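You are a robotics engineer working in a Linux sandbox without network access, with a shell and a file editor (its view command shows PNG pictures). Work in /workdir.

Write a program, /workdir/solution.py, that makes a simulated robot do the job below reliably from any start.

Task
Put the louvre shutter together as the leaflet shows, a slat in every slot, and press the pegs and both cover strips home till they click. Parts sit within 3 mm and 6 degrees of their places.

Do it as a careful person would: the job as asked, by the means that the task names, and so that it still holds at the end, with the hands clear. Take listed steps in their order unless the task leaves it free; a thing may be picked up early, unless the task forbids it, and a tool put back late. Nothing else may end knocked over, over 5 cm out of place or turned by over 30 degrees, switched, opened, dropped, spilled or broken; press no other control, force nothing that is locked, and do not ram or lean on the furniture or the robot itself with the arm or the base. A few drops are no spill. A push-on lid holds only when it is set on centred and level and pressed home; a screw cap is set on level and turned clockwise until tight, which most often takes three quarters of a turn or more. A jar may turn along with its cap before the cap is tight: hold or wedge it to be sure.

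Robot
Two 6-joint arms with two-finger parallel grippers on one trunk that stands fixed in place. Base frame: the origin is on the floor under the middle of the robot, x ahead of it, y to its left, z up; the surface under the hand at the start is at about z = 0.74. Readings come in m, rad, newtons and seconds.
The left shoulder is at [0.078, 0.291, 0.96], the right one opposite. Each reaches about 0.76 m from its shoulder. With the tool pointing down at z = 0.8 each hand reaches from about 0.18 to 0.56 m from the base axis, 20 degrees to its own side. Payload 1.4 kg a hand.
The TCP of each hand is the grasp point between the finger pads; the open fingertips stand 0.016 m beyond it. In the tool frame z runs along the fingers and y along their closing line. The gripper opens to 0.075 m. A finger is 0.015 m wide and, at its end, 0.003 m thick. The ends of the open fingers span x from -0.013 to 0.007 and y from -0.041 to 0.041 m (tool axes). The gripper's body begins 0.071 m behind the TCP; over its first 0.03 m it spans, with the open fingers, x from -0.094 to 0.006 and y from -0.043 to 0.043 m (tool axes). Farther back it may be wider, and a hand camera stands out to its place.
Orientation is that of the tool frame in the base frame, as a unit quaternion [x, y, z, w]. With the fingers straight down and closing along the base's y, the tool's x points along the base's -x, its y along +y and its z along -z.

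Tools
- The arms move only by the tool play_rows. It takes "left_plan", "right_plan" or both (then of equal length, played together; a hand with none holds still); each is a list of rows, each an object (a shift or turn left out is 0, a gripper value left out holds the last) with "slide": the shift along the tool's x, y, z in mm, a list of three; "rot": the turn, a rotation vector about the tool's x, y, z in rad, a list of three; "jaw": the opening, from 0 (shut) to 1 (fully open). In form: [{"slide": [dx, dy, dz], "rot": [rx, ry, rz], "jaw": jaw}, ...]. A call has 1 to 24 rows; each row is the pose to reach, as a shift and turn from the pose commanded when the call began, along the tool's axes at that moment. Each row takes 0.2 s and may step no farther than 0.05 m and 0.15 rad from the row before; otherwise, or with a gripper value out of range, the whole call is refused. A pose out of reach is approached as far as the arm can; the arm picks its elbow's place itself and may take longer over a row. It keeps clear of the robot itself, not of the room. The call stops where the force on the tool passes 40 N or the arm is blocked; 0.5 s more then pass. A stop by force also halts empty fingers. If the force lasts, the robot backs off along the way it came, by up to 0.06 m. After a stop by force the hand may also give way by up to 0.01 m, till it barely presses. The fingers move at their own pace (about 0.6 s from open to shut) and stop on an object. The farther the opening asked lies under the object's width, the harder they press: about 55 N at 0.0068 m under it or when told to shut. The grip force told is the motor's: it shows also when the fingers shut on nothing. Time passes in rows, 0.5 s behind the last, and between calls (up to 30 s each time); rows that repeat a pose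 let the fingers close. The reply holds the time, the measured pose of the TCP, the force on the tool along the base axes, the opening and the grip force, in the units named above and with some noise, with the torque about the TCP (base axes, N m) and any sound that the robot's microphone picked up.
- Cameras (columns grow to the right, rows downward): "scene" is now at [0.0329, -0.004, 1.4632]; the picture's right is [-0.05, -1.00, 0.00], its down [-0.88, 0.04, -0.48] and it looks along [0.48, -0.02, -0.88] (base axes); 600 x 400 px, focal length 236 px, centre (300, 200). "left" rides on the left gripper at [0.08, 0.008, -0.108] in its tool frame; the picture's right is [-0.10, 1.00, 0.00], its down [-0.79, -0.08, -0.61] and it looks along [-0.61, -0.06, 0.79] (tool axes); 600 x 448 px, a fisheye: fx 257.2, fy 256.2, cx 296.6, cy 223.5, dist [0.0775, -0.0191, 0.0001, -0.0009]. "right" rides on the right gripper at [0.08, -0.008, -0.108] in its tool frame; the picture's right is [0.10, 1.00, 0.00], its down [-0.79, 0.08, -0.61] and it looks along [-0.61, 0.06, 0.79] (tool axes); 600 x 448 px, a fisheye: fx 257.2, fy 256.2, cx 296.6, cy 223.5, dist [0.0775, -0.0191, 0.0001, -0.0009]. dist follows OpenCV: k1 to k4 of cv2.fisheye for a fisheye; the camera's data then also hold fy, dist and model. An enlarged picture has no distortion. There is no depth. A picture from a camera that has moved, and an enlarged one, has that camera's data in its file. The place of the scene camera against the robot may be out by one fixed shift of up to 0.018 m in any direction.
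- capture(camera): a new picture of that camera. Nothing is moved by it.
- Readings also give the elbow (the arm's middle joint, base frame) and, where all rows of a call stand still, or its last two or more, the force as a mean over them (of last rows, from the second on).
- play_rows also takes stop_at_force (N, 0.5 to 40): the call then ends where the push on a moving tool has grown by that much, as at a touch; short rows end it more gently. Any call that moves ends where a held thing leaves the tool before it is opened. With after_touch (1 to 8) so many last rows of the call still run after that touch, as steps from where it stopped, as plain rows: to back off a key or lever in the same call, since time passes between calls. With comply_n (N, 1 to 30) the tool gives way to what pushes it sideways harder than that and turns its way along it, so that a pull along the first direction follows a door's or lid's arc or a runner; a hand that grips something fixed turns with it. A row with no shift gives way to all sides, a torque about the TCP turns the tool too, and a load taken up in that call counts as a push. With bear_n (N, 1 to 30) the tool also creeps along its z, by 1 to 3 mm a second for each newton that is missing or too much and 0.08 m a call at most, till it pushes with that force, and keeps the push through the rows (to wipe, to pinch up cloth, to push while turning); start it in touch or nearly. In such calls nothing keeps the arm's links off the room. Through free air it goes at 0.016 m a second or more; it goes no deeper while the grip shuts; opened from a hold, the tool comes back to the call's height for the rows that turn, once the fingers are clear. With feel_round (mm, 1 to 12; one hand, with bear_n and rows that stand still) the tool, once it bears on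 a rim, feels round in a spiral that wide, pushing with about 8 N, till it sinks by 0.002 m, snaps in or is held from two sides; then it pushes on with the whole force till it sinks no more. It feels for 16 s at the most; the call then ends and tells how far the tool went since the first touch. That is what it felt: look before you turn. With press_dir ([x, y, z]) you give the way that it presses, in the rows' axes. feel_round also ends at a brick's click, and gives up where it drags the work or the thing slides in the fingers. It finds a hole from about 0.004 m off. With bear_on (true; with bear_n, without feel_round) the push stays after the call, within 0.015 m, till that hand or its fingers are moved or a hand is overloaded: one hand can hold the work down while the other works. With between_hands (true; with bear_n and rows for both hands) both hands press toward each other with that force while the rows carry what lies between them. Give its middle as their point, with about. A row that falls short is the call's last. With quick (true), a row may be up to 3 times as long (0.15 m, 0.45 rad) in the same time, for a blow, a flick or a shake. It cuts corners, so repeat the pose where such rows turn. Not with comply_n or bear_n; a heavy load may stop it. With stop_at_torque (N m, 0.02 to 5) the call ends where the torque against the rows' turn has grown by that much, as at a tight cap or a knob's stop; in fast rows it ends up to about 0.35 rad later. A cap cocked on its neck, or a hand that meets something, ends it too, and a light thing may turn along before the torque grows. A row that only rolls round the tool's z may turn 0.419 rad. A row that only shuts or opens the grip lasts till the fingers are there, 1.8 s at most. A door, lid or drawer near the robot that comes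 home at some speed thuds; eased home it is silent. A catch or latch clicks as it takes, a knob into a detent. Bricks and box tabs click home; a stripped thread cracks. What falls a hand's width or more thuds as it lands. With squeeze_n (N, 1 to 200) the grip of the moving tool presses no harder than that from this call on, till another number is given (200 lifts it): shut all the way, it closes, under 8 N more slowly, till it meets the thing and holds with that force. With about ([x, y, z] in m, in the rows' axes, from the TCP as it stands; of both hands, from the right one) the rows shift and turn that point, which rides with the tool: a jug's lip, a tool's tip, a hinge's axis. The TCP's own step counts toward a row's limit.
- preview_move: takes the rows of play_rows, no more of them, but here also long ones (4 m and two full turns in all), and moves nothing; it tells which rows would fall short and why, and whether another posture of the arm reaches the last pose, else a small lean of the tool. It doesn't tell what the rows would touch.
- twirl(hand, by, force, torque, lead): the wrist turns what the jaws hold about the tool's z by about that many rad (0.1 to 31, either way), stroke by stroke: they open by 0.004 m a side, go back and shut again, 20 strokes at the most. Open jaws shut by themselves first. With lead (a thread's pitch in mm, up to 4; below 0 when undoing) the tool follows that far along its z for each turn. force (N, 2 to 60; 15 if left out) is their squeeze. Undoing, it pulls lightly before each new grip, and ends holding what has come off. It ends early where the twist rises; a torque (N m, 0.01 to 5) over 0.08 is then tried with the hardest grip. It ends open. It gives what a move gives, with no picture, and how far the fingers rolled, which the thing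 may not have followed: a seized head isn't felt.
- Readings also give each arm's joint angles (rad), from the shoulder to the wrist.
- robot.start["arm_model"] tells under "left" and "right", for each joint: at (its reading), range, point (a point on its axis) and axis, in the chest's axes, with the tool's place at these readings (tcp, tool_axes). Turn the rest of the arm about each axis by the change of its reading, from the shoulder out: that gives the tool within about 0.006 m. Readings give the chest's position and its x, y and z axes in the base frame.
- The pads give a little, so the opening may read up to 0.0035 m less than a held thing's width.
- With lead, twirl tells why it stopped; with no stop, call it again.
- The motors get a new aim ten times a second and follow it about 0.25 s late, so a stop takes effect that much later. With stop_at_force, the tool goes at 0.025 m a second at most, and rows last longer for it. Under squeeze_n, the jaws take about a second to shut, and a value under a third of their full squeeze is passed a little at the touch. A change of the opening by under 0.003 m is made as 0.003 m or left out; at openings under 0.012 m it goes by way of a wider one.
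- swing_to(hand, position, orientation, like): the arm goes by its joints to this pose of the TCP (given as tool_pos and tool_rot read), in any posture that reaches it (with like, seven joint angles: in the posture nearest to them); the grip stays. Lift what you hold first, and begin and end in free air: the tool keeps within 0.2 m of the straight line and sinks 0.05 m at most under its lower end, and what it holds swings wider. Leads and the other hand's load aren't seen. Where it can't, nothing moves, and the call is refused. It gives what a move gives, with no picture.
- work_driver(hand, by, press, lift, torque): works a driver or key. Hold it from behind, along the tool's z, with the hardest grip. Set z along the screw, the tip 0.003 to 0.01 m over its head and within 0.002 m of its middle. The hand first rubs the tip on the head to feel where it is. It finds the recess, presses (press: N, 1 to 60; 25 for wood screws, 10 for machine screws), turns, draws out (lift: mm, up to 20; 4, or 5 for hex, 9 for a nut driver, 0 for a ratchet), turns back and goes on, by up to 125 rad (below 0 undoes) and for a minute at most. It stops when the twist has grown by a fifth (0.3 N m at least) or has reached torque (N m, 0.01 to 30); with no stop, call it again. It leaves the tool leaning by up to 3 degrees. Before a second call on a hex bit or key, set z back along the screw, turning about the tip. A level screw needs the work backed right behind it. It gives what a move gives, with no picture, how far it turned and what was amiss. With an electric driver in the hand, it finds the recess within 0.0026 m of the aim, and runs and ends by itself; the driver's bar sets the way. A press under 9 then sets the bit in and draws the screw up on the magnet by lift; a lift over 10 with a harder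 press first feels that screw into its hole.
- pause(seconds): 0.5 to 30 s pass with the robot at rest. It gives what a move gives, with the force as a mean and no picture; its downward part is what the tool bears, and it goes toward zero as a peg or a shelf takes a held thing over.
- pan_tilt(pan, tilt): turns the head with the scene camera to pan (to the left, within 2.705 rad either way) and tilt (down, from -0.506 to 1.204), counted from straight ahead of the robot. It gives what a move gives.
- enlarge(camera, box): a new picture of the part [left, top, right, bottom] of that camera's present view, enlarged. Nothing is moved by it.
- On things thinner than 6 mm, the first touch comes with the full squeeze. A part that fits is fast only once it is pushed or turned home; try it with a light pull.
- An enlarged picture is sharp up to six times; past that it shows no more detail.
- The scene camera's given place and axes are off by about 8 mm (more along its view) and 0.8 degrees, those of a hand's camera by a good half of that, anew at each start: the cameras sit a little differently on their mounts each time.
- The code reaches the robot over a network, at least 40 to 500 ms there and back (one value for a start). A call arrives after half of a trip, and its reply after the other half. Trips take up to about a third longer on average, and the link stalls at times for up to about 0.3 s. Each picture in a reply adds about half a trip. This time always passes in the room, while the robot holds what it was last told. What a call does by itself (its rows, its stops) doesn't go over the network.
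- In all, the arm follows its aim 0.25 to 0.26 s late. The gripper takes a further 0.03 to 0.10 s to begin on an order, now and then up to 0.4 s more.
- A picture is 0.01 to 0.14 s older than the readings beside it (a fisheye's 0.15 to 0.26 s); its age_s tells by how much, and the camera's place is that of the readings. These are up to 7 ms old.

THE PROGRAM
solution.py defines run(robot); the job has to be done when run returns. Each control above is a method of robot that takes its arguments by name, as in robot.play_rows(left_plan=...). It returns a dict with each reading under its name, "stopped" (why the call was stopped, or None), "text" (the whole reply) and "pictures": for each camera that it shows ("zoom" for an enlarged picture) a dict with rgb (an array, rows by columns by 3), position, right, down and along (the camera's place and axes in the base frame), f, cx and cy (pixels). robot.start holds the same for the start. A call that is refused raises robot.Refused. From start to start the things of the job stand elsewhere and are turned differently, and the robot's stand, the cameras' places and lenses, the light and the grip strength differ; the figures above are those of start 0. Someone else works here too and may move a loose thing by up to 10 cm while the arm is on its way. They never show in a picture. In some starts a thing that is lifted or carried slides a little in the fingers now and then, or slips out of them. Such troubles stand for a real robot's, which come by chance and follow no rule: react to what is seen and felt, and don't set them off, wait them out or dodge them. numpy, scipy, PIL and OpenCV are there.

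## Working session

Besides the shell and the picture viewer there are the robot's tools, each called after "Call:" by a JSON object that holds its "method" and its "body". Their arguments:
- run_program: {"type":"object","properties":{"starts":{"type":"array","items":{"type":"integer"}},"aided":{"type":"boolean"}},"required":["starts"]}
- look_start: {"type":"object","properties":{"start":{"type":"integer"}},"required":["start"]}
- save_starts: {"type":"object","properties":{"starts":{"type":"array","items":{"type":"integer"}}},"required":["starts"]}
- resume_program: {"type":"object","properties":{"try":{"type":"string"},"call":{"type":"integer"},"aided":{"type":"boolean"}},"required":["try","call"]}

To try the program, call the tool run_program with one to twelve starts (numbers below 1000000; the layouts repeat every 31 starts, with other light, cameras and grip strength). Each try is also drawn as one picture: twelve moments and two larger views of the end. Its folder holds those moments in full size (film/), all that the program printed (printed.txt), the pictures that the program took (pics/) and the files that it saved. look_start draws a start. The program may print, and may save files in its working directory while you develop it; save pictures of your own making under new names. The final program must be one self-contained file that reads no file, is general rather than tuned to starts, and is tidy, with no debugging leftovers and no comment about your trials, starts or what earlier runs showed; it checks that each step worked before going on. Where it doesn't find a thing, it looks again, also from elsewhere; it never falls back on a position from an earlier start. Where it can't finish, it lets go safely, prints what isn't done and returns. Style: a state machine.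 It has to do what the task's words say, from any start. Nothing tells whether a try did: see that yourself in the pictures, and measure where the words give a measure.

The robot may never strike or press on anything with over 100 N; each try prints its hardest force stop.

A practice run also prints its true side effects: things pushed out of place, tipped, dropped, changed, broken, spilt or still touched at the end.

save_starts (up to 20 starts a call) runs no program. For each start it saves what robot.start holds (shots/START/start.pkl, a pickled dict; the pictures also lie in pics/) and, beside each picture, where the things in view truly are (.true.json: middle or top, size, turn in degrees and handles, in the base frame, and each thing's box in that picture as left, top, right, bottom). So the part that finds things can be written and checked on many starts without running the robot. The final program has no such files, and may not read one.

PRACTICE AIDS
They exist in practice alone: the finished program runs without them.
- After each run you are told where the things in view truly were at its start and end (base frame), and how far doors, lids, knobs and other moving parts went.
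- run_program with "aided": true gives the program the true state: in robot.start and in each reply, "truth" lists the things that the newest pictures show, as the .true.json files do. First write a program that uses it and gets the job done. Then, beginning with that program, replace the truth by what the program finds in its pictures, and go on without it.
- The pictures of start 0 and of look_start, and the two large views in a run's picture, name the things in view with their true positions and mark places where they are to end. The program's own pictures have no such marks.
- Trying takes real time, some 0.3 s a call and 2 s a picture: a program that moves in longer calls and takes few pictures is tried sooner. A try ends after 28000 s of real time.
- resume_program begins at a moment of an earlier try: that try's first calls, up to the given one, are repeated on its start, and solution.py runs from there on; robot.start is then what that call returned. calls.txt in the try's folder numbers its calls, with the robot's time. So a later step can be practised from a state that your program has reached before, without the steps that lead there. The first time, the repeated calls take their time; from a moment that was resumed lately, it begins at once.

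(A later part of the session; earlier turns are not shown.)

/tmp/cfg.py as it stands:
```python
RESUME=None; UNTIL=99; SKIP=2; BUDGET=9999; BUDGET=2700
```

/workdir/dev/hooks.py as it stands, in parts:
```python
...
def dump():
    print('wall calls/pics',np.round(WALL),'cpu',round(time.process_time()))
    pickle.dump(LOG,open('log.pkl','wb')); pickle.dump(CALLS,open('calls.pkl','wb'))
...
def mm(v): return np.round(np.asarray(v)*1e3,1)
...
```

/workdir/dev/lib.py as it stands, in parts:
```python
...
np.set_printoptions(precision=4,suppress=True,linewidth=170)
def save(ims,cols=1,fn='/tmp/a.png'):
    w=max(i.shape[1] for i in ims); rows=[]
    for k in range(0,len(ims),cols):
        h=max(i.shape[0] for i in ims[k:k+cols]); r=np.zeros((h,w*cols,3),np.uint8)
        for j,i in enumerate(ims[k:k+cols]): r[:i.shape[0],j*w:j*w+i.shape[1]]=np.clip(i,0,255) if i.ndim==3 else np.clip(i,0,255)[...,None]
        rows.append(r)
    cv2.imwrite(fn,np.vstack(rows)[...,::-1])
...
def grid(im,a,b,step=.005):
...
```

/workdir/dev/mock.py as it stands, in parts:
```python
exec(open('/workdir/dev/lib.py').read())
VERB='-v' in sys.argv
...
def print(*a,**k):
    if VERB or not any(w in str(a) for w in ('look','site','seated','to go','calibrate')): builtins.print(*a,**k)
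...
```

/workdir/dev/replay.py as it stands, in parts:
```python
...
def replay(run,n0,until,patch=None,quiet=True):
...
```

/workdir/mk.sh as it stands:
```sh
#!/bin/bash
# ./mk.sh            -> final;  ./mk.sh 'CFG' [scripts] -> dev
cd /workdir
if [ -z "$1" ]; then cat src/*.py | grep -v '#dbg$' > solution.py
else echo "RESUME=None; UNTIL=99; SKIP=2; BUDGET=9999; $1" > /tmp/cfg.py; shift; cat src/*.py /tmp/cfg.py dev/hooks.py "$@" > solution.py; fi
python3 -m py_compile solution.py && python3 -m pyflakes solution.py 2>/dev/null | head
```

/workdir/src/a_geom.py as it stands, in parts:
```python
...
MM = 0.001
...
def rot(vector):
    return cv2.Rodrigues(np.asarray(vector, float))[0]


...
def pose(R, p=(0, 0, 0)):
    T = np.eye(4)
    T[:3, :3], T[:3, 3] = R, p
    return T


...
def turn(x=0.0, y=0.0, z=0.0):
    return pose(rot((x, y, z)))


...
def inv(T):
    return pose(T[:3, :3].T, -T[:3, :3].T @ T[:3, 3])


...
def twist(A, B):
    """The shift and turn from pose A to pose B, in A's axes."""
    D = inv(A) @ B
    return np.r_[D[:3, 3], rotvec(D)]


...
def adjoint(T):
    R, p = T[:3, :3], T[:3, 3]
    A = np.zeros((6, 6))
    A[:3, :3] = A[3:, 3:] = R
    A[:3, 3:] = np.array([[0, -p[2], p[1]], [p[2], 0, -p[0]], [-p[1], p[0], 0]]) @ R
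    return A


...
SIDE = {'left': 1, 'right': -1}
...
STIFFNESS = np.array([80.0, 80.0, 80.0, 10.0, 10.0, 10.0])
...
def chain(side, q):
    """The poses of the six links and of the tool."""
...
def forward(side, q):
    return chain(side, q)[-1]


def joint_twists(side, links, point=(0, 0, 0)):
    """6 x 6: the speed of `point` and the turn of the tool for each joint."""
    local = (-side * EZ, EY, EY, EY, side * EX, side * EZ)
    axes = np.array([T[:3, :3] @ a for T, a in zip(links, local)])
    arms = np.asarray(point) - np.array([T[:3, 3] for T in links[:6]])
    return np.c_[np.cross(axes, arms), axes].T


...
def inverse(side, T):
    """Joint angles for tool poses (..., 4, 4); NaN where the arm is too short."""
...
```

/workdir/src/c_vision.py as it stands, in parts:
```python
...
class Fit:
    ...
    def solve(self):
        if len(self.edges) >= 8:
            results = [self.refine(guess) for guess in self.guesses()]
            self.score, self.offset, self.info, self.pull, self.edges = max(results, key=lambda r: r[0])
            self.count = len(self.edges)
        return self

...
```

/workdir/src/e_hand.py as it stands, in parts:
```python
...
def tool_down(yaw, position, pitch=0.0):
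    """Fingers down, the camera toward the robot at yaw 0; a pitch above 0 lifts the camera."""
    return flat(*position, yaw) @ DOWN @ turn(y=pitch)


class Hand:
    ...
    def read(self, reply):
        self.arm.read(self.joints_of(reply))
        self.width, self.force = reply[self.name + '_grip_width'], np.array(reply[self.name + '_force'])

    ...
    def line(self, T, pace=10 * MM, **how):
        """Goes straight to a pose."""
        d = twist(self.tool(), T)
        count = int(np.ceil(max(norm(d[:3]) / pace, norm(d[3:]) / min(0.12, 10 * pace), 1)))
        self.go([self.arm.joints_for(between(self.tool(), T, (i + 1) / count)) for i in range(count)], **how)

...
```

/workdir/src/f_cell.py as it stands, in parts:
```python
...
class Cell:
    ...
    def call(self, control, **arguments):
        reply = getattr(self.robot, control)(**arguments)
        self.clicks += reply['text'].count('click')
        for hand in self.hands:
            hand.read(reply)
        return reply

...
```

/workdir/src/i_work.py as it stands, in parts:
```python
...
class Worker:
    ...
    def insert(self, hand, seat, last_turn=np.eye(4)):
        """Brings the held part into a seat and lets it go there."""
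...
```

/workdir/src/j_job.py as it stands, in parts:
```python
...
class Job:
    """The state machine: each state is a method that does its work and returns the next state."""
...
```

```bash
cd /workdir; cat > dev/bl2.py <<'EOF'
exec(open('/workdir/dev/lib.py').read())
import matplotlib; matplotlib.use('Agg'); import matplotlib.pyplot as plt
out=[]
for s in (8,7,3,0,6):
    rec=pickle.load(open(f'/tmp/bl_029_start{s}.pkl','rb'))
    looks=collections.defaultdict(dict)
    for r in rec:
        if r['seat']>=4: looks[r['n']][r['body']]=r
    ns=sorted(looks)
    for a,b in zip(ns,ns[1:]):
        common=set(looks[a])&set(looks[b])
        if not common: continue
        ra,rb=looks[a][min(common)],looks[b][min(common)]
        if ra['hand']!=rb['hand'] or np.abs(ra['q']-rb['q']).max()>0.12 or b-a>9: continue
        side=SIDE[ra['hand']]; N=np.eye(6)/0.01**2; g=np.zeros(6)
        for k in common:
            ra,rb=looks[a][k],looks[b][k]
            la,lb=chain(side,ra['q']+ra['bias']),chain(side,rb['q']+ra['bias'])
            Wa=la[-1]@ra['cam']@ra['T']; Wb=lb[-1]@ra['cam']@rb['T']
            r=twist(Wb,Wa)
            J=adjoint(inv(Wb))@joint_twists(side,lb)
            e=np.eye(6)*1e-1
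            info=np.linalg.inv(np.linalg.inv(ra['info']+e)+np.linalg.inv(rb['info']+e))
            N+=J.T@info@J; g+=J.T@info@r
        d=np.linalg.solve(N,g); sd=np.sqrt(np.diag(np.linalg.inv(N)))
        out.append(dict(s=s,a=ra,b=rb,d=d,sd=sd,N=N-np.eye(6)/0.01**2,g=g))
pickle.dump(out,open('/tmp/bl_pairs.pkl','wb'))
print(len(out),np.median([o['sd'] for o in out],0)*1e3)
fig,ax=plt.subplots(3,6,figsize=(20,10))
for j in range(6):
    for s in (8,7,3,0,6):
        O=[o for o in out if o['s']==s and o['sd'][j]<0.004]
        x=np.array([(o['b']['aim']-o['b']['q']-o['a']['aim']+o['a']['q'])[j] for o in O])*1e3; y=np.array([o['d'][j] for o in O])*1e3
        ax[0,j].plot(x,y,'.'); ax[1,j].plot([(o['b']['q']-o['a']['q'])[j]*1e3 for o in O],y,'.')
        ax[2,j].plot([o['a']['load'][j] for o in O],y,'.')
    ax[0,j].set_xlim(-30,30); ax[1,j].set_xlim(-40,40)
    for i in range(3): ax[i,j].set_ylim(-12,12); ax[i,j].grid()
plt.tight_layout(); plt.savefig('/tmp/a.png',dpi=85)
EOF
python3 dev/bl2.py
```

```text
Traceback (most recent call last):
  File "/workdir/dev/bl2.py", line 2, in <module>
    import matplotlib; matplotlib.use('Agg'); import matplotlib.pyplot as plt
    ^^^^^^^^^^^^^^^^^
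ModuleNotFoundError: No module named 'matplotlib'
```

View /tmp/a.png

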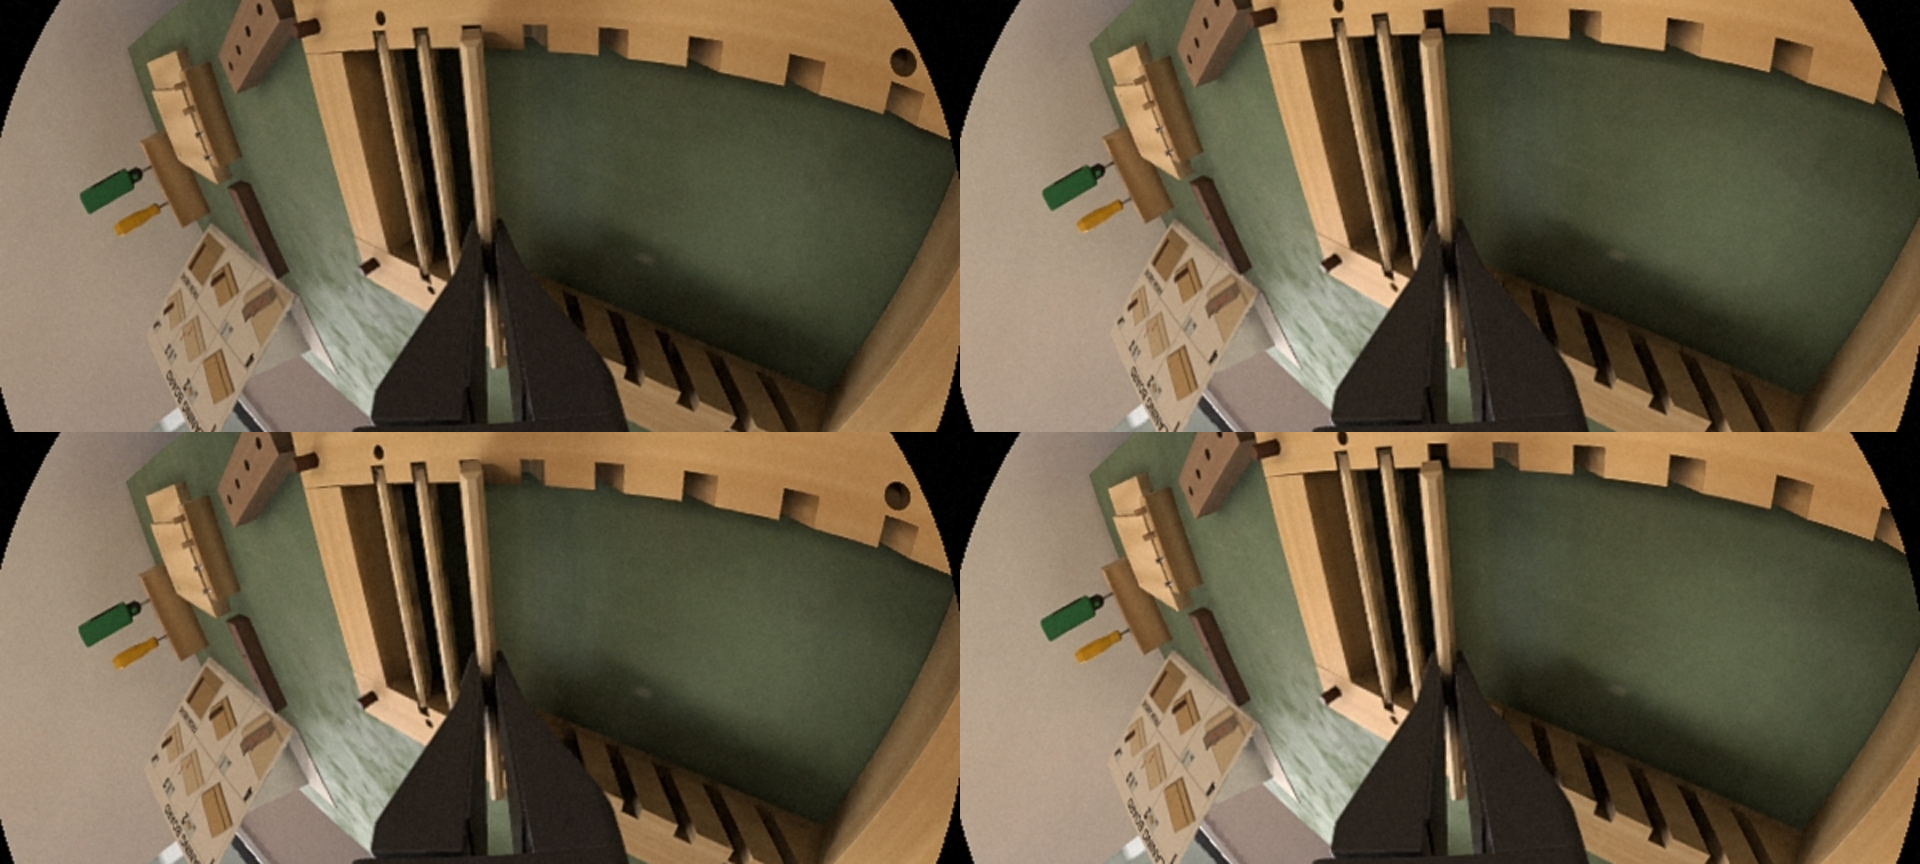

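```bash
cd /workdir; cat >> dev/lib.py <<'EOF'
COLS=[(255,0,0),(0,160,0),(0,0,255),(220,140,0),(160,0,200),(0,170,170),(0,0,0)]
def scatter(series,xl,yl,title='',size=300,line=False):
    im=np.full((size,size,3),255,np.uint8)
    def P(x,y): return int((x-xl[0])/(xl[1]-xl[0])*size),int(size-(y-yl[0])/(yl[1]-yl[0])*size)
    cv2.line(im,P(xl[0],0),P(xl[1],0),(200,200,200)); cv2.line(im,P(0,yl[0]),P(0,yl[1]),(200,200,200)); cv2.rectangle(im,(0,0),(size-1,size-1),(0,0,0))
    for c,(x,y) in zip(itertools.cycle(COLS),series):
        for a,b in zip(x,y):
            if np.isfinite(a+b): cv2.circle(im,P(a,b),2,c,-1)
    cv2.putText(im,f'{title} x{xl} y{yl}',(3,12),0,.38,(0,0,0)); return im
EOF
python3 - <<'EOF'
s=open('/workdir/dev/bl2.py').read()
s=s.replace("import matplotlib; matplotlib.use('Agg'); import matplotlib.pyplot as plt\n","")
s=s[:s.index('fig,ax')]+'''
ims=[[],[],[]]
for j in range(6):
    S=[[],[],[]]
    for s in (8,7,3,0,6):
        O=[o for o in out if o['s']==s and o['sd'][j]<0.004]
        x=np.array([(o['b']['aim']-o['b']['q']-o['a']['aim']+o['a']['q'])[j] for o in O])*1e3; y=np.array([o['d'][j] for o in O])*1e3
        S[0].append((x,y)); S[1].append(([(o['b']['q']-o['a']['q'])[j]*1e3 for o in O],y)); S[2].append(([o['a']['load'][j] for o in O],y))
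    ims[0].append(scatter(S[0],(-30,30),(-12,12),f'q{j} d(aim-q)')); ims[1].append(scatter(S[1],(-40,40),(-12,12),'dq')); ims[2].append(scatter(S[2],(-1,1) if j>2 else (-10,10),(-12,12),'load'))
save(sum(ims,[]),6)
'''
open('/workdir/dev/bl2.py','w').write(s)
EOF
python3 dev/bl2.py
```

```text
229 [1.5804 2.5089 3.9511 4.1176 2.621  2.3956]
```

View /tmp/a.png

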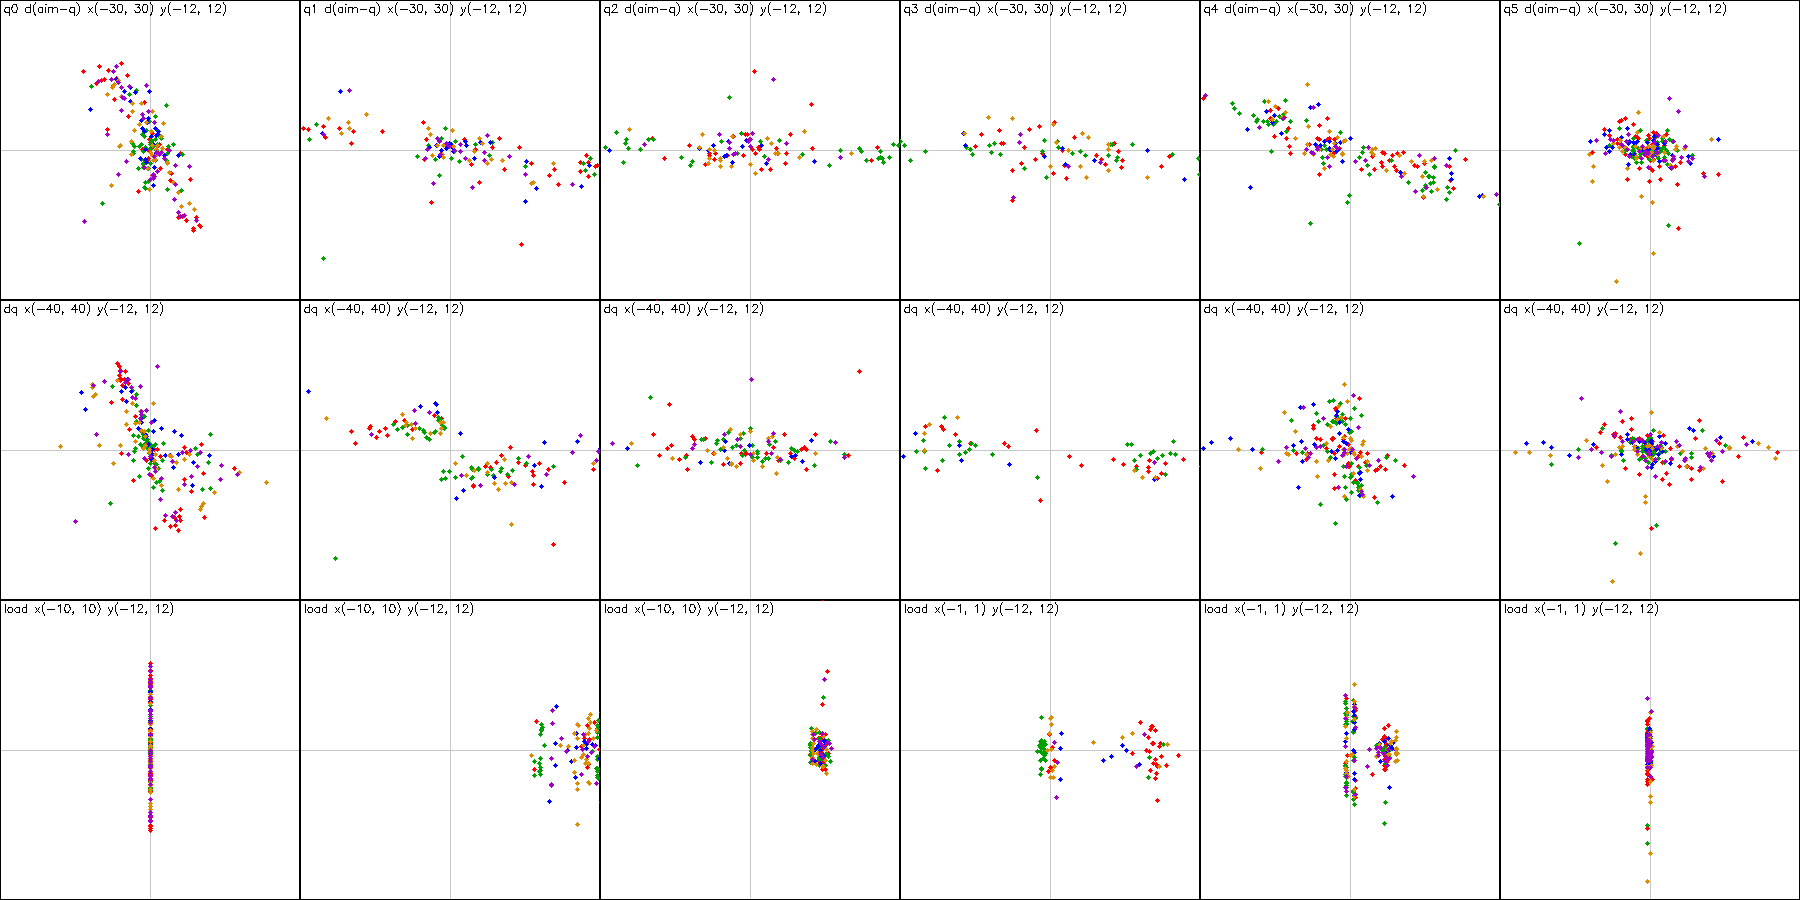

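```bash
cd /workdir; cat > dev/bl3.py <<'EOF'
exec(open('/workdir/dev/lib.py').read())
out=pickle.load(open('/tmp/bl_pairs.pkl','rb'))
calls={s:pickle.load(open(f'runs/029_start{s}/calls.pkl','rb')) for s in (8,7,3,0,6)}
def play(s,hand,b):
    st=np.zeros(6); q=None; res={}
    for c in calls[s]:
        if q is not None: st=np.clip(st+c['q'][hand]-q,-b,b)
        q=c['q'][hand]; res[c['n']]=st/b
    return res
P={}
def pstate(o,r,b):
    k=(o['s'],r['hand'],b)
    if k not in P: P[k]=play(*k)
    n=r['n']
    while n not in P[k]: n-=1
    return P[k][n]
def fit(name,feats,O=out,show=True):
    X=[np.hstack([np.diag(f(o,o['b'])-f(o,o['a'])) for f in feats]) if feats else np.zeros((6,0)) for o in O]
    Ns=[];ds=[]
    for o in O:
        C=np.linalg.inv(o['N']+np.eye(6)); d=C@o['g']; Ns.append(np.linalg.inv(C+np.eye(6)*0.0007**2)); ds.append(d)
    w=np.ones(len(O)); m=X[0].shape[1]; th=np.zeros(m)
    for it in range(8):
        if m:
            A=sum(wi*x.T@N@x for wi,x,N in zip(w,X,Ns))+np.eye(m)*1e-3; th=np.linalg.solve(A,sum(wi*x.T@N@d for wi,x,N,d in zip(w,X,Ns,ds)))
        chi=np.array([(d-x@th)@N@(d-x@th) for x,N,d in zip(X,Ns,ds)]); w=1/(1+chi/8)
    if show:
        print(name,'cost',round(np.log(1+chi/8).sum(),1),'median chi',round(np.median(chi),2))
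        if m: print(np.round(th.reshape(-1,6)*1e3,2),'\n +-',np.round(np.sqrt(np.diag(np.linalg.inv(A))).reshape(-1,6)*1e3,2)[0])
    return th,[d-x@th for x,d in zip(X,ds)]
tau=lambda o,r:(r['aim']-r['q'])*STIFFNESS
fit('none',[]); fit('flex',[tau])
for b in (0.002,0.003,0.004): fit(f'flex+play{b}',[tau,lambda o,r:pstate(o,r,b)])
for w in (0.03,0.1,0.3): fit(f'flex+tanh{w}',[tau,lambda o,r:np.tanh(tau(o,r)/w)])
for w in (0.03,0.1,0.3): fit(f'flex+tanh load{w}',[tau,lambda o,r:np.tanh((tau(o,r)-r['load']*np.array([1,1,1,1,1,1]))/w)])
EOF
python3 dev/bl3.py
```

```text
none cost 215.9 median chi 9.57
flex cost 120.5 median chi 3.84
[[ -7.35  -0.65  -0.12  -3.1  -16.51  -8.59]] 
 +- [0.21 0.05 0.11 0.91 0.97 3.17]
flex+play0.002 cost 84.4 median chi 1.98
[[ -3.53  -0.68  -0.14  -2.4  -12.5   -7.7 ]
 [ -1.7   -0.01  -0.02  -0.23  -0.01  -0.31]] 
 +- [0.28 0.06 0.12 0.96 1.11 3.06]
flex+play0.003 cost 80.9 median chi 1.75
[[ -2.74  -0.68  -0.15  -2.45 -12.72  -7.13]
 [ -2.03   0.    -0.02  -0.23  -0.11  -0.38]] 
 +- [0.3  0.07 0.12 0.94 1.07 3.02]
flex+play0.004 cost 83.2 median chi 1.97
[[ -2.7   -0.68  -0.17  -2.58 -13.14  -7.36]
 [ -2.16   0.01  -0.    -0.23  -0.1   -0.43]] 
 +- [0.3  0.07 0.12 0.93 1.04 3.03]
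flex+tanh0.03 cost 117.1 median chi 3.67
[[ -6.61  -0.68  -0.13  -2.95 -21.02  -1.24]
 [ -0.29   0.05   0.01  -0.05   0.91  -0.61]] 
 +- [0.31 0.09 0.12 0.95 1.31 5.37]
flex+tanh0.1 cost 116.9 median chi 3.6
[[ -6.4   -0.67  -0.14  -2.77 -26.36   8.53]
 [ -0.43   0.02  -0.    -0.17   2.06  -2.21]] 
 +- [ 0.33  0.1   0.12  0.98  2.18 11.78]
flex+tanh0.3 cost 117.3 median chi 3.61
[[ -6.02  -0.64  -0.16  -2.07 -57.68  35.04]
 [ -0.8   -0.    -0.    -0.76  14.28 -13.56]] 
 +- [ 0.42  0.11  0.13  1.17  9.68 47.09]
flex+tanh load0.03 cost 119.7 median chi 3.71
[[ -6.86  -0.64  -0.14  -3.   -15.6   -3.45]
 [ -0.28   0.     0.    -0.08  -0.26  -0.55]] 
 +- [0.3  0.06 0.12 0.93 1.33 4.75]
flex+tanh load0.1 cost 119.0 median chi 3.68
[[ -6.57  -0.64  -0.16  -2.92 -12.86   7.72]
 [ -0.42   0.    -1.77  -0.17  -0.89  -2.33]] 
 +- [ 0.33  0.06  0.12  0.93  2.   10.48]
flex+tanh load0.3 cost 118.6 median chi 3.46
[[  -5.99   -0.63   -0.18   -2.55   -4.36   51.48]
 [  -0.91 7881.11  -40.1    -0.6    -4.49  -19.12]] 
 +- [ 0.43  0.06  0.12  1.05  5.49 44.07]
```

```bash
cd /workdir; cat > dev/fr1.py <<'EOF'
import sys; sys.path.insert(0,'/workdir/dev')
from replay import *
import numpy as np
np.set_printoptions(precision=1,suppress=True,linewidth=220,formatter={'float':lambda v:f'{v:6.1f}'})
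def patch(G,j):
    H=G['Hand']; old=H.play
    def play(self,aims,*a,**k):
        q0=self.arm.q.copy(); a0=self.aim.copy(); r=old(self,aims,*a,**k)
        print(G['NCALL'][0],self.name[0],'daim',(self.aim-a0)*1e3,'dq',(self.arm.q-q0)*1e3,'u',(self.aim-self.arm.q)*1e3,'lag',self.lag*1e3,len(aims))
        return r
    H.play=play
replay(sys.argv[1],int(sys.argv[2]),int(sys.argv[3]),patch)
EOF
python3 dev/fr1.py 029_start8 471 505
```

```text
472 l daim [-431.011  -405.9999  365.4777  631.4177  435.1264  252.05  ] dq [-427.8993 -419.8112  372.6368  641.1093  429.6916  243.4565] u [-0.746   4.3984 -3.7704 -3.5475  8.2405  4.4187] lag [ 1.1977  2.7405 -0.4127 -7.9253  1.3873  0.4689] 3
474 l daim [ -4.2698  71.0952  -0.2912 -58.6267   8.9178   2.0165] dq [ -2.1775  73.8534  -4.0321 -57.2865  13.2828   7.0427] u [-1.1241  1.0523 -2.4954 -0.8591  3.1355  1.3234] lag [ 0.2258  1.5695 -2.0915 -4.9864  4.8139  2.4438] 2
476 l daim [  2.9062 -10.6348   0.4267   5.0033  -7.0147  -6.2405] dq [ -0.0591   0.8708 -10.3018   9.1109  -7.3587  -3.4714] u [ 2.5376 -9.2196  5.809  -1.8084  2.9115  0.1273] lag [ 0.1862 -0.6891 -1.6115 -2.1727  2.7305  0.815 ] 1
477 l daim [ 0.6195 -2.3327  6.9829 -3.2417  6.0609  4.8035] dq [ 1.7946 -7.2028 10.64   -7.1769  2.1436 -0.0464] u [ 1.3624 -4.3495  2.1519  2.1267  6.8288  4.9772] lag [ 0.7499 -2.9824  2.7031 -2.7405  4.0662  1.5564] 1
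478 l daim [ -1.5367  54.0657  19.9183 -62.4587  -1.9996  -0.3727] dq [ -1.8345  39.6867  23.9982 -60.8134   3.9495   2.0387] u [ 1.6603 10.0295 -1.928   0.4814  0.8797  2.5658] lag [ 0.4184 -1.6747  1.6775  0.2111  4.2767  2.3209] 4
479 l daim [0. 0. 0. 0. 0. 0.] dq [-1.3275  1.1783  0.1606  0.5836 -0.2647 -1.8655] u [ 2.9878  8.8512 -2.0886 -0.1022  1.1444  4.4313] lag [ 0.4184 -1.6747  1.6775  0.2111  4.2767  2.3209] 1
480 l daim [ -3.2994 -85.2793 -35.4081 108.3228   3.6533  -2.8906] dq [ -2.8584 -65.4669 -39.6881 110.3605   0.6938  -2.0735] u [  2.5468 -10.9612   2.1915  -2.14     4.1039   3.6141] lag [ 0.4184 -1.6747  1.6775  0.2111  4.2767  2.3209] 4
481 l daim [ 216.4928  379.8258 -466.661  -393.6055 -543.2636 1896.5542] dq [ 217.6229  362.8025 -469.8284 -377.3084 -536.3352 1900.9752] u [  1.4168   6.0621   5.3588 -18.4371  -2.8244  -0.8069] lag [ 1.5743 -4.1135  2.8152 -1.8307  3.9307  3.0844] 3
483 l daim [  16.4764   55.3512   53.0721 -142.5313   11.1303   33.8234] dq [  12.5405   56.4884   44.7477 -139.9755    7.2227   24.8467] u [  5.3476   4.0349  15.8819 -23.492    1.7898  10.0193] lag [ 1.4965 -0.8219  4.9802 -9.511   0.2929  1.1403] 6
485 l daim [  9.8139 -14.288   23.3754 -35.2355  12.9935  15.0896] dq [  9.6502  -1.6899  31.2202 -41.9631   7.5657  18.6949] u [  5.2193 -10.6074  10.7785 -18.3351   7.2513   8.1369] lag [  2.5002  -0.0421   9.9032 -15.3425   0.7387   4.1529] 2
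486 l daim [-4.3499 -3.0099 -1.3661  2.5011  2.5936 -1.7047] dq [ -1.1465  -5.137   10.4908 -14.282    4.8479   4.08  ] u [ 2.0158 -8.4804 -1.0785 -1.552   4.9969  2.3522] lag [  2.8661  -2.9979   9.8076 -15.6283   3.3653   4.7111] 1
487 l daim [ 1.176   1.6749 -6.695   8.6983 -1.7807 -5.191 ] dq [ 1.5464  0.4422 -1.6279  6.1429  2.1861 -0.0582] u [ 1.6455 -7.2477 -6.1456  1.0034  1.0302 -2.7805] lag [ 2.9858 -3.3861  4.5712 -8.2954  3.5457  2.9308] 1
488 l daim [ 10.6573  30.467  -18.7428 -15.9481   4.3262  12.2916] dq [  8.7186  15.6436 -18.7069 -13.5722  -0.4773   8.0008] u [ 3.5842  7.5758 -6.1816 -1.3725  5.8336  1.5102] lag [ 2.2587 -4.0003  0.1796 -3.8998  2.6198  1.1215] 1
489 l daim [ 7.2752 14.6691 -1.9086 -8.2891  8.8065  2.172 ] dq [ 3.0526  6.4549 -8.3452  1.3171 -0.0176  3.9477] u [  7.8068  15.79     0.2551 -10.9787  14.6577  -0.2655] lag [ 2.2587 -4.0003  0.1796 -3.8998  2.6198  1.1215] 1
490 l daim [ 0.1202  0.5004  0.1459 -0.2696  0.5461 -0.1158] dq [0. 0. 0. 0. 0. 0.] u [  7.927   16.2904   0.401  -11.2483  15.2039  -0.3813] lag [ 2.2587 -4.0003  0.1796 -3.8998  2.6198  1.1215] 1
492 l daim [-15.6843 -50.7903  27.2985  13.9788  -6.2625  -9.6609] dq [ -9.212  -17.4394  15.1417   7.8321  -2.2801  -8.3445] u [  0.7763 -17.5469  13.7679  -6.0374  10.6727  -1.0433] lag [ 2.2587 -4.0003  0.1796 -3.8998  2.6198  1.1215] 2
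493 l daim [ 1.3719 -0.0196  0.0732 -2.6811  0.1896  1.892 ] dq [-0.0015 -0.3098  0.976  -0.5689  0.1432  0.0755] u [  2.1497 -17.2568  12.8651  -8.1496  10.7191   0.7731] lag [ 2.2587 -4.0003  0.1796 -3.8998  2.6198  1.1215] 1
495 l daim [-7.3236 -7.1263 11.1256 -8.6295  5.1087  2.9882] dq [ -6.1846 -13.2479  15.9936  -9.5537   6.4006   0.7271] u [  0.4314 -12.2247   9.2253  -8.2764   8.9126   3.8382] lag [ 2.2377 -8.2706  5.9914 -4.8267  6.0238  0.9621] 2
496 l daim [2.0636 6.3028 1.0435 0.4235 0.2916 0.763 ] dq [ 0.349  -0.7199 11.8442 -6.9659  6.6919  4.046 ] u [ 2.146  -5.202  -1.5754 -0.887   2.5123  0.5552] lag [ 2.3044 -7.891   7.0769 -5.3006  6.8341  1.53  ] 1
497 l daim [-0.5986  1.8932 -7.5736  5.4222 -7.0289 -5.5548] dq [ 1.1757 -0.143  -7.7499  5.5709 -1.6477 -3.9886] u [ 0.3717 -3.1658 -1.3991 -1.0358 -2.8689 -1.011 ] lag [ 2.1727 -7.1424  2.2897 -2.2158  4.2862  0.0662] 1
498 l daim [  9.8629  23.4309 -13.2463 -17.6451   5.9585  12.8798] dq [  6.5585  16.3766 -15.6864  -5.8775  -0.3582   2.0479] u [  3.6761   3.8885   1.041  -12.8033   3.4478   9.8209] lag [ 1.4519 -6.3217  1.4133 -1.8636  2.5501  0.5495] 1
499 l daim [  9.8424  18.9429  -3.9281 -10.7874   9.6008   3.7662] dq [  5.902   15.175    0.143  -23.9424   2.3191   4.9311] u [ 7.6165  7.6564 -3.0301  0.3517 10.7295  8.656 ] lag [ 1.4519 -6.3217  1.4133 -1.8636  2.5501  0.5495] 1
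500 l daim [  2.6824  13.5834 -15.0054  -8.1871  -3.145    8.3857] dq [  5.9635  13.2398 -12.2672  -0.0345   6.548    7.0843] u [ 4.3355  7.9999 -5.7683 -7.8009  1.0365  9.9573] lag [ 1.4519 -6.3217  1.4133 -1.8636  2.5501  0.5495] 1
501 l daim [ 10.7528  21.6589  -6.2585 -11.5885  10.021    4.5098] dq [ 10.708   21.7676 -14.6448 -11.3156   9.9989  10.8782] u [ 4.3803  7.8912  2.618  -8.0739  1.0586  3.5889] lag [ 1.4519 -6.3217  1.4133 -1.8636  2.5501  0.5495] 1
502 l daim [  8.9276  24.1224 -15.5474 -12.4778   4.5082   8.5063] dq [  6.5695  23.0828 -16.0822  -9.6597   2.4206   7.0469] u [  6.7384   8.9308   3.1528 -10.8919   3.1462   5.0483] lag [ 1.4519 -6.3217  1.4133 -1.8636  2.5501  0.5495] 1
503 l daim [  7.7917  21.4732 -14.5205 -10.3017   4.1494   7.3896] dq [  8.4636  22.6451 -15.5322 -11.6684   4.6335   7.0008] u [ 6.0665  7.7588  4.1645 -9.5252  2.662   5.4371] lag [ 1.4519 -6.3217  1.4133 -1.8636  2.5501  0.5495] 1
504 l daim [  5.1942  14.5879 -10.2359  -6.4781   2.7535   4.8838] dq [ 3.0598 10.4257 -7.5171 -4.3697  0.5295  2.9783] u [  8.2009  11.9211   1.4456 -11.6336   4.886    7.3425] lag [ 1.4519 -6.3217  1.4133 -1.8636  2.5501  0.5495] 1
505 l daim [-0.0005  0.0061  0.0037  0.058   0.0614 -0.0522] dq [ 0.1471  0.1199 -0.1923 -0.1315  0.0547  0.0159] u [  8.0533  11.8073   1.6417 -11.4441   4.8927   7.2745] lag [ 1.4519 -6.3217  1.4133 -1.8636  2.5501  0.5495] 1
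```

```bash
cd /workdir; cat > dev/q1.py <<'EOF'

def run(robot):
    j=Job(robot); c=j.cell; L,R=c.hands
    def both(seq,tag,hold=0):
        plans={}
        for h in c.hands:
            o=forward(h.side,h.aim); qs=[h.base+np.asarray(d)*MM*np.ones(6)*SG for d in seq]; qs+=qs[-1:]*hold
            mv=[twist(o,forward(h.side,q)) for q in qs]
            plans[h.name+'_plan']=[{'slide':(d[:3]/MM).tolist(),'rot':d[3:].tolist()} for d in mv]; h.aim=qs[-1]
        r=c.call('play_rows',**plans)
        print(tag,seq[-1],*[f"{h.name[0]} u {mm((h.aim-h.arm.q)*SG)}" for h in c.hands], round(r['time'],1))
    SG=np.array([1,1,-1,-1,1,1])
    np.set_printoptions(formatter={'float':lambda v:f'{v:6.1f}'})
    L.base=inverse(1,tool_down(0,(0.40,0.13,0.90)))
    R.base=inverse(-1,turn(x=0)@pose(rot((0.6,0,0))@tool_down(0,(0,0,0))[:3,:3],(0.42,-0.2,0.92)))
    for h in c.hands: h.play([h.base],jaw=0.01)
    print(L.base*1e3,R.base*1e3)
    both([0],'still'); both([0],'still')
    for k in range(1,15): both([3*k],'ramp+')
    both([42],'still',3)
    for k in range(13,-1,-1): both([3*k],'ramp-')
    both([0],'still',3)
    for k in (1,2,3,4,3,2,1,0): both([12*k],'step12',1)
    for k in (1,2,1,0,-1,0): both([30*k],'step30',1); both([30*k],'still')
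    for o in (0,3,6,9):
        both([o-30,o-30,o],'run-up30',1)
    for o in (0,3,6,9):
        both([o-20,o-20,o],'run-up20',1)
    for o in (0,3,6,9):
        both([o-40,o-40,o-30,o-20,o-10,o],'slow40',1)
    for o in (0,3,6,9):
        both([o+20,o-20,o+14,o-14,o+8,o-8,o],'dither',1)
    for o in (0,3,6,9):
        both([o+12,o-12,o+12,o-12,o],'dither12',1)
    dump()
EOF
./mk.sh 'BUDGET=1' dev/q1.py
```

```text
(no output)
```

Call:
{"method": "run_program", "body": {"starts": [8,3], "aided": true}}

```text
start 8: the program ran to its end; ended at 97 s after 74 calls; force stops 0; side effects: none; picture: runs/030_start8/film.png
truly, at the start (base frame, m): slotted stile middle [0.567, -0.046, 0.756], turned -98.0 degrees; slotted stile middle [0.47, -0.457, 0.756], turned -2.0 degrees; tenoned rail middle [0.405, -0.145, 0.756], turned -147.0 degrees; tenoned rail middle [0.564, -0.324, 0.756], turned 64.0 degrees; louvre slat middle [0.303, 0.205, 0.768], turned 0.0 degrees; louvre slat middle [0.336, 0.205, 0.768], turned 0.0 degrees; louvre slat middle [0.369, 0.205, 0.768], turned 0.0 degrees; louvre slat middle [0.402, 0.206, 0.768], turned 0.0 degrees; louvre slat middle [0.435, 0.206, 0.768], turned 0.0 degrees; louvre slat middle [0.468, 0.206, 0.768], turned 0.0 degrees; louvre slat middle [0.501, 0.206, 0.768], turned 0.0 degrees; louvre slat middle [0.534, 0.206, 0.768], turned 0.0 degrees; louvre slat middle [0.567, 0.207, 0.768], turned 0.0 degrees; walnut peg middle [0.268, -0.279, 0.765], turned 111.0 degrees; walnut peg middle [0.279, -0.309, 0.765], turned 111.0 degrees; walnut peg middle [0.291, -0.339, 0.765], turned 111.0 degrees
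truly, at the end (base frame, m): slotted stile middle [0.567, -0.046, 0.756], turned -98.0 degrees; slotted stile middle [0.47, -0.457, 0.756], turned -2.0 degrees; tenoned rail middle [0.405, -0.145, 0.756], turned -147.0 degrees; tenoned rail middle [0.564, -0.324, 0.756], turned 64.0 degrees; louvre slat middle [0.303, 0.205, 0.768], turned 0.0 degrees; louvre slat middle [0.336, 0.205, 0.768], turned 0.0 degrees; louvre slat middle [0.369, 0.205, 0.768], turned 0.0 degrees; louvre slat middle [0.402, 0.206, 0.768], turned 0.0 degrees; louvre slat middle [0.435, 0.206, 0.768], turned 0.0 degrees; louvre slat middle [0.468, 0.206, 0.768], turned 0.0 degrees; louvre slat middle [0.501, 0.206, 0.768], turned 0.0 degrees; louvre slat middle [0.534, 0.206, 0.768], turned 0.0 degrees; louvre slat middle [0.567, 0.207, 0.768], turned 0.0 degrees; walnut peg middle [0.268, -0.279, 0.765], turned 111.0 degrees; walnut peg middle [0.279, -0.309, 0.765], turned 111.0 degrees; walnut peg middle [0.291, -0.339, 0.765], turned 111.0 degrees

start 3: the program ran to its end; ended at 93 s after 74 calls; force stops 0; side effects: none; picture: runs/030_start3/film.png
truly, at the start (base frame, m): slotted stile middle [0.481, 0.12, 0.756], turned 167.0 degrees; slotted stile middle [0.526, -0.371, 0.756], turned 3.0 degrees; tenoned rail middle [0.516, -0.039, 0.756], turned 162.0 degrees; tenoned rail middle [0.629, -0.093, 0.756], turned 12.0 degrees; louvre slat middle [0.376, 0.267, 0.768], turned 2.0 degrees; louvre slat middle [0.409, 0.268, 0.768], turned 2.0 degrees; louvre slat middle [0.442, 0.269, 0.768], turned 2.0 degrees; louvre slat middle [0.475, 0.27, 0.768], turned 2.0 degrees; louvre slat middle [0.508, 0.271, 0.768], turned 2.0 degrees; louvre slat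 middle [0.541, 0.272, 0.768], turned 2.0 degrees; louvre slat middle [0.574, 0.273, 0.768], turned 2.0 degrees; louvre slat middle [0.606, 0.274, 0.768], turned 2.0 degrees; louvre slat middle [0.639, 0.275, 0.768], turned 2.0 degrees; walnut peg middle [0.446, -0.188, 0.765], turned 121.0 degrees; walnut peg middle [0.463, -0.215, 0.765], turned 121.0 degrees; walnut peg middle [0.479, -0.243, 0.765], turned 121.0 degrees
truly, at the end (base frame, m): slotted stile middle [0.481, 0.12, 0.756], turned 167.0 degrees; slotted stile middle [0.526, -0.371, 0.756], turned 3.0 degrees; tenoned rail middle [0.516, -0.039, 0.756], turned 162.0 degrees; tenoned rail middle [0.629, -0.093, 0.756], turned 12.0 degrees; louvre slat middle [0.376, 0.267, 0.768], turned 2.0 degrees; louvre slat middle [0.409, 0.268, 0.768], turned 2.0 degrees; louvre slat middle [0.442, 0.269, 0.768], turned 2.0 degrees; louvre slat middle [0.475, 0.27, 0.768], turned 2.0 degrees; louvre slat middle [0.508, 0.271, 0.768], turned 2.0 degrees; louvre slat middle [0.541, 0.272, 0.768], turned 2.0 degrees; louvre slat middle [0.574, 0.273, 0.768], turned 2.0 degrees; louvre slat middle [0.606, 0.274, 0.768], turned 2.0 degrees; louvre slat middle [0.639, 0.275, 0.768], turned 2.0 degrees; walnut peg middle [0.446, -0.188, 0.765], turned 121.0 degrees; walnut peg middle [0.463, -0.215, 0.765], turned 121.0 degrees; walnut peg middle [0.479, -0.243, 0.765], turned 121.0 degrees
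```

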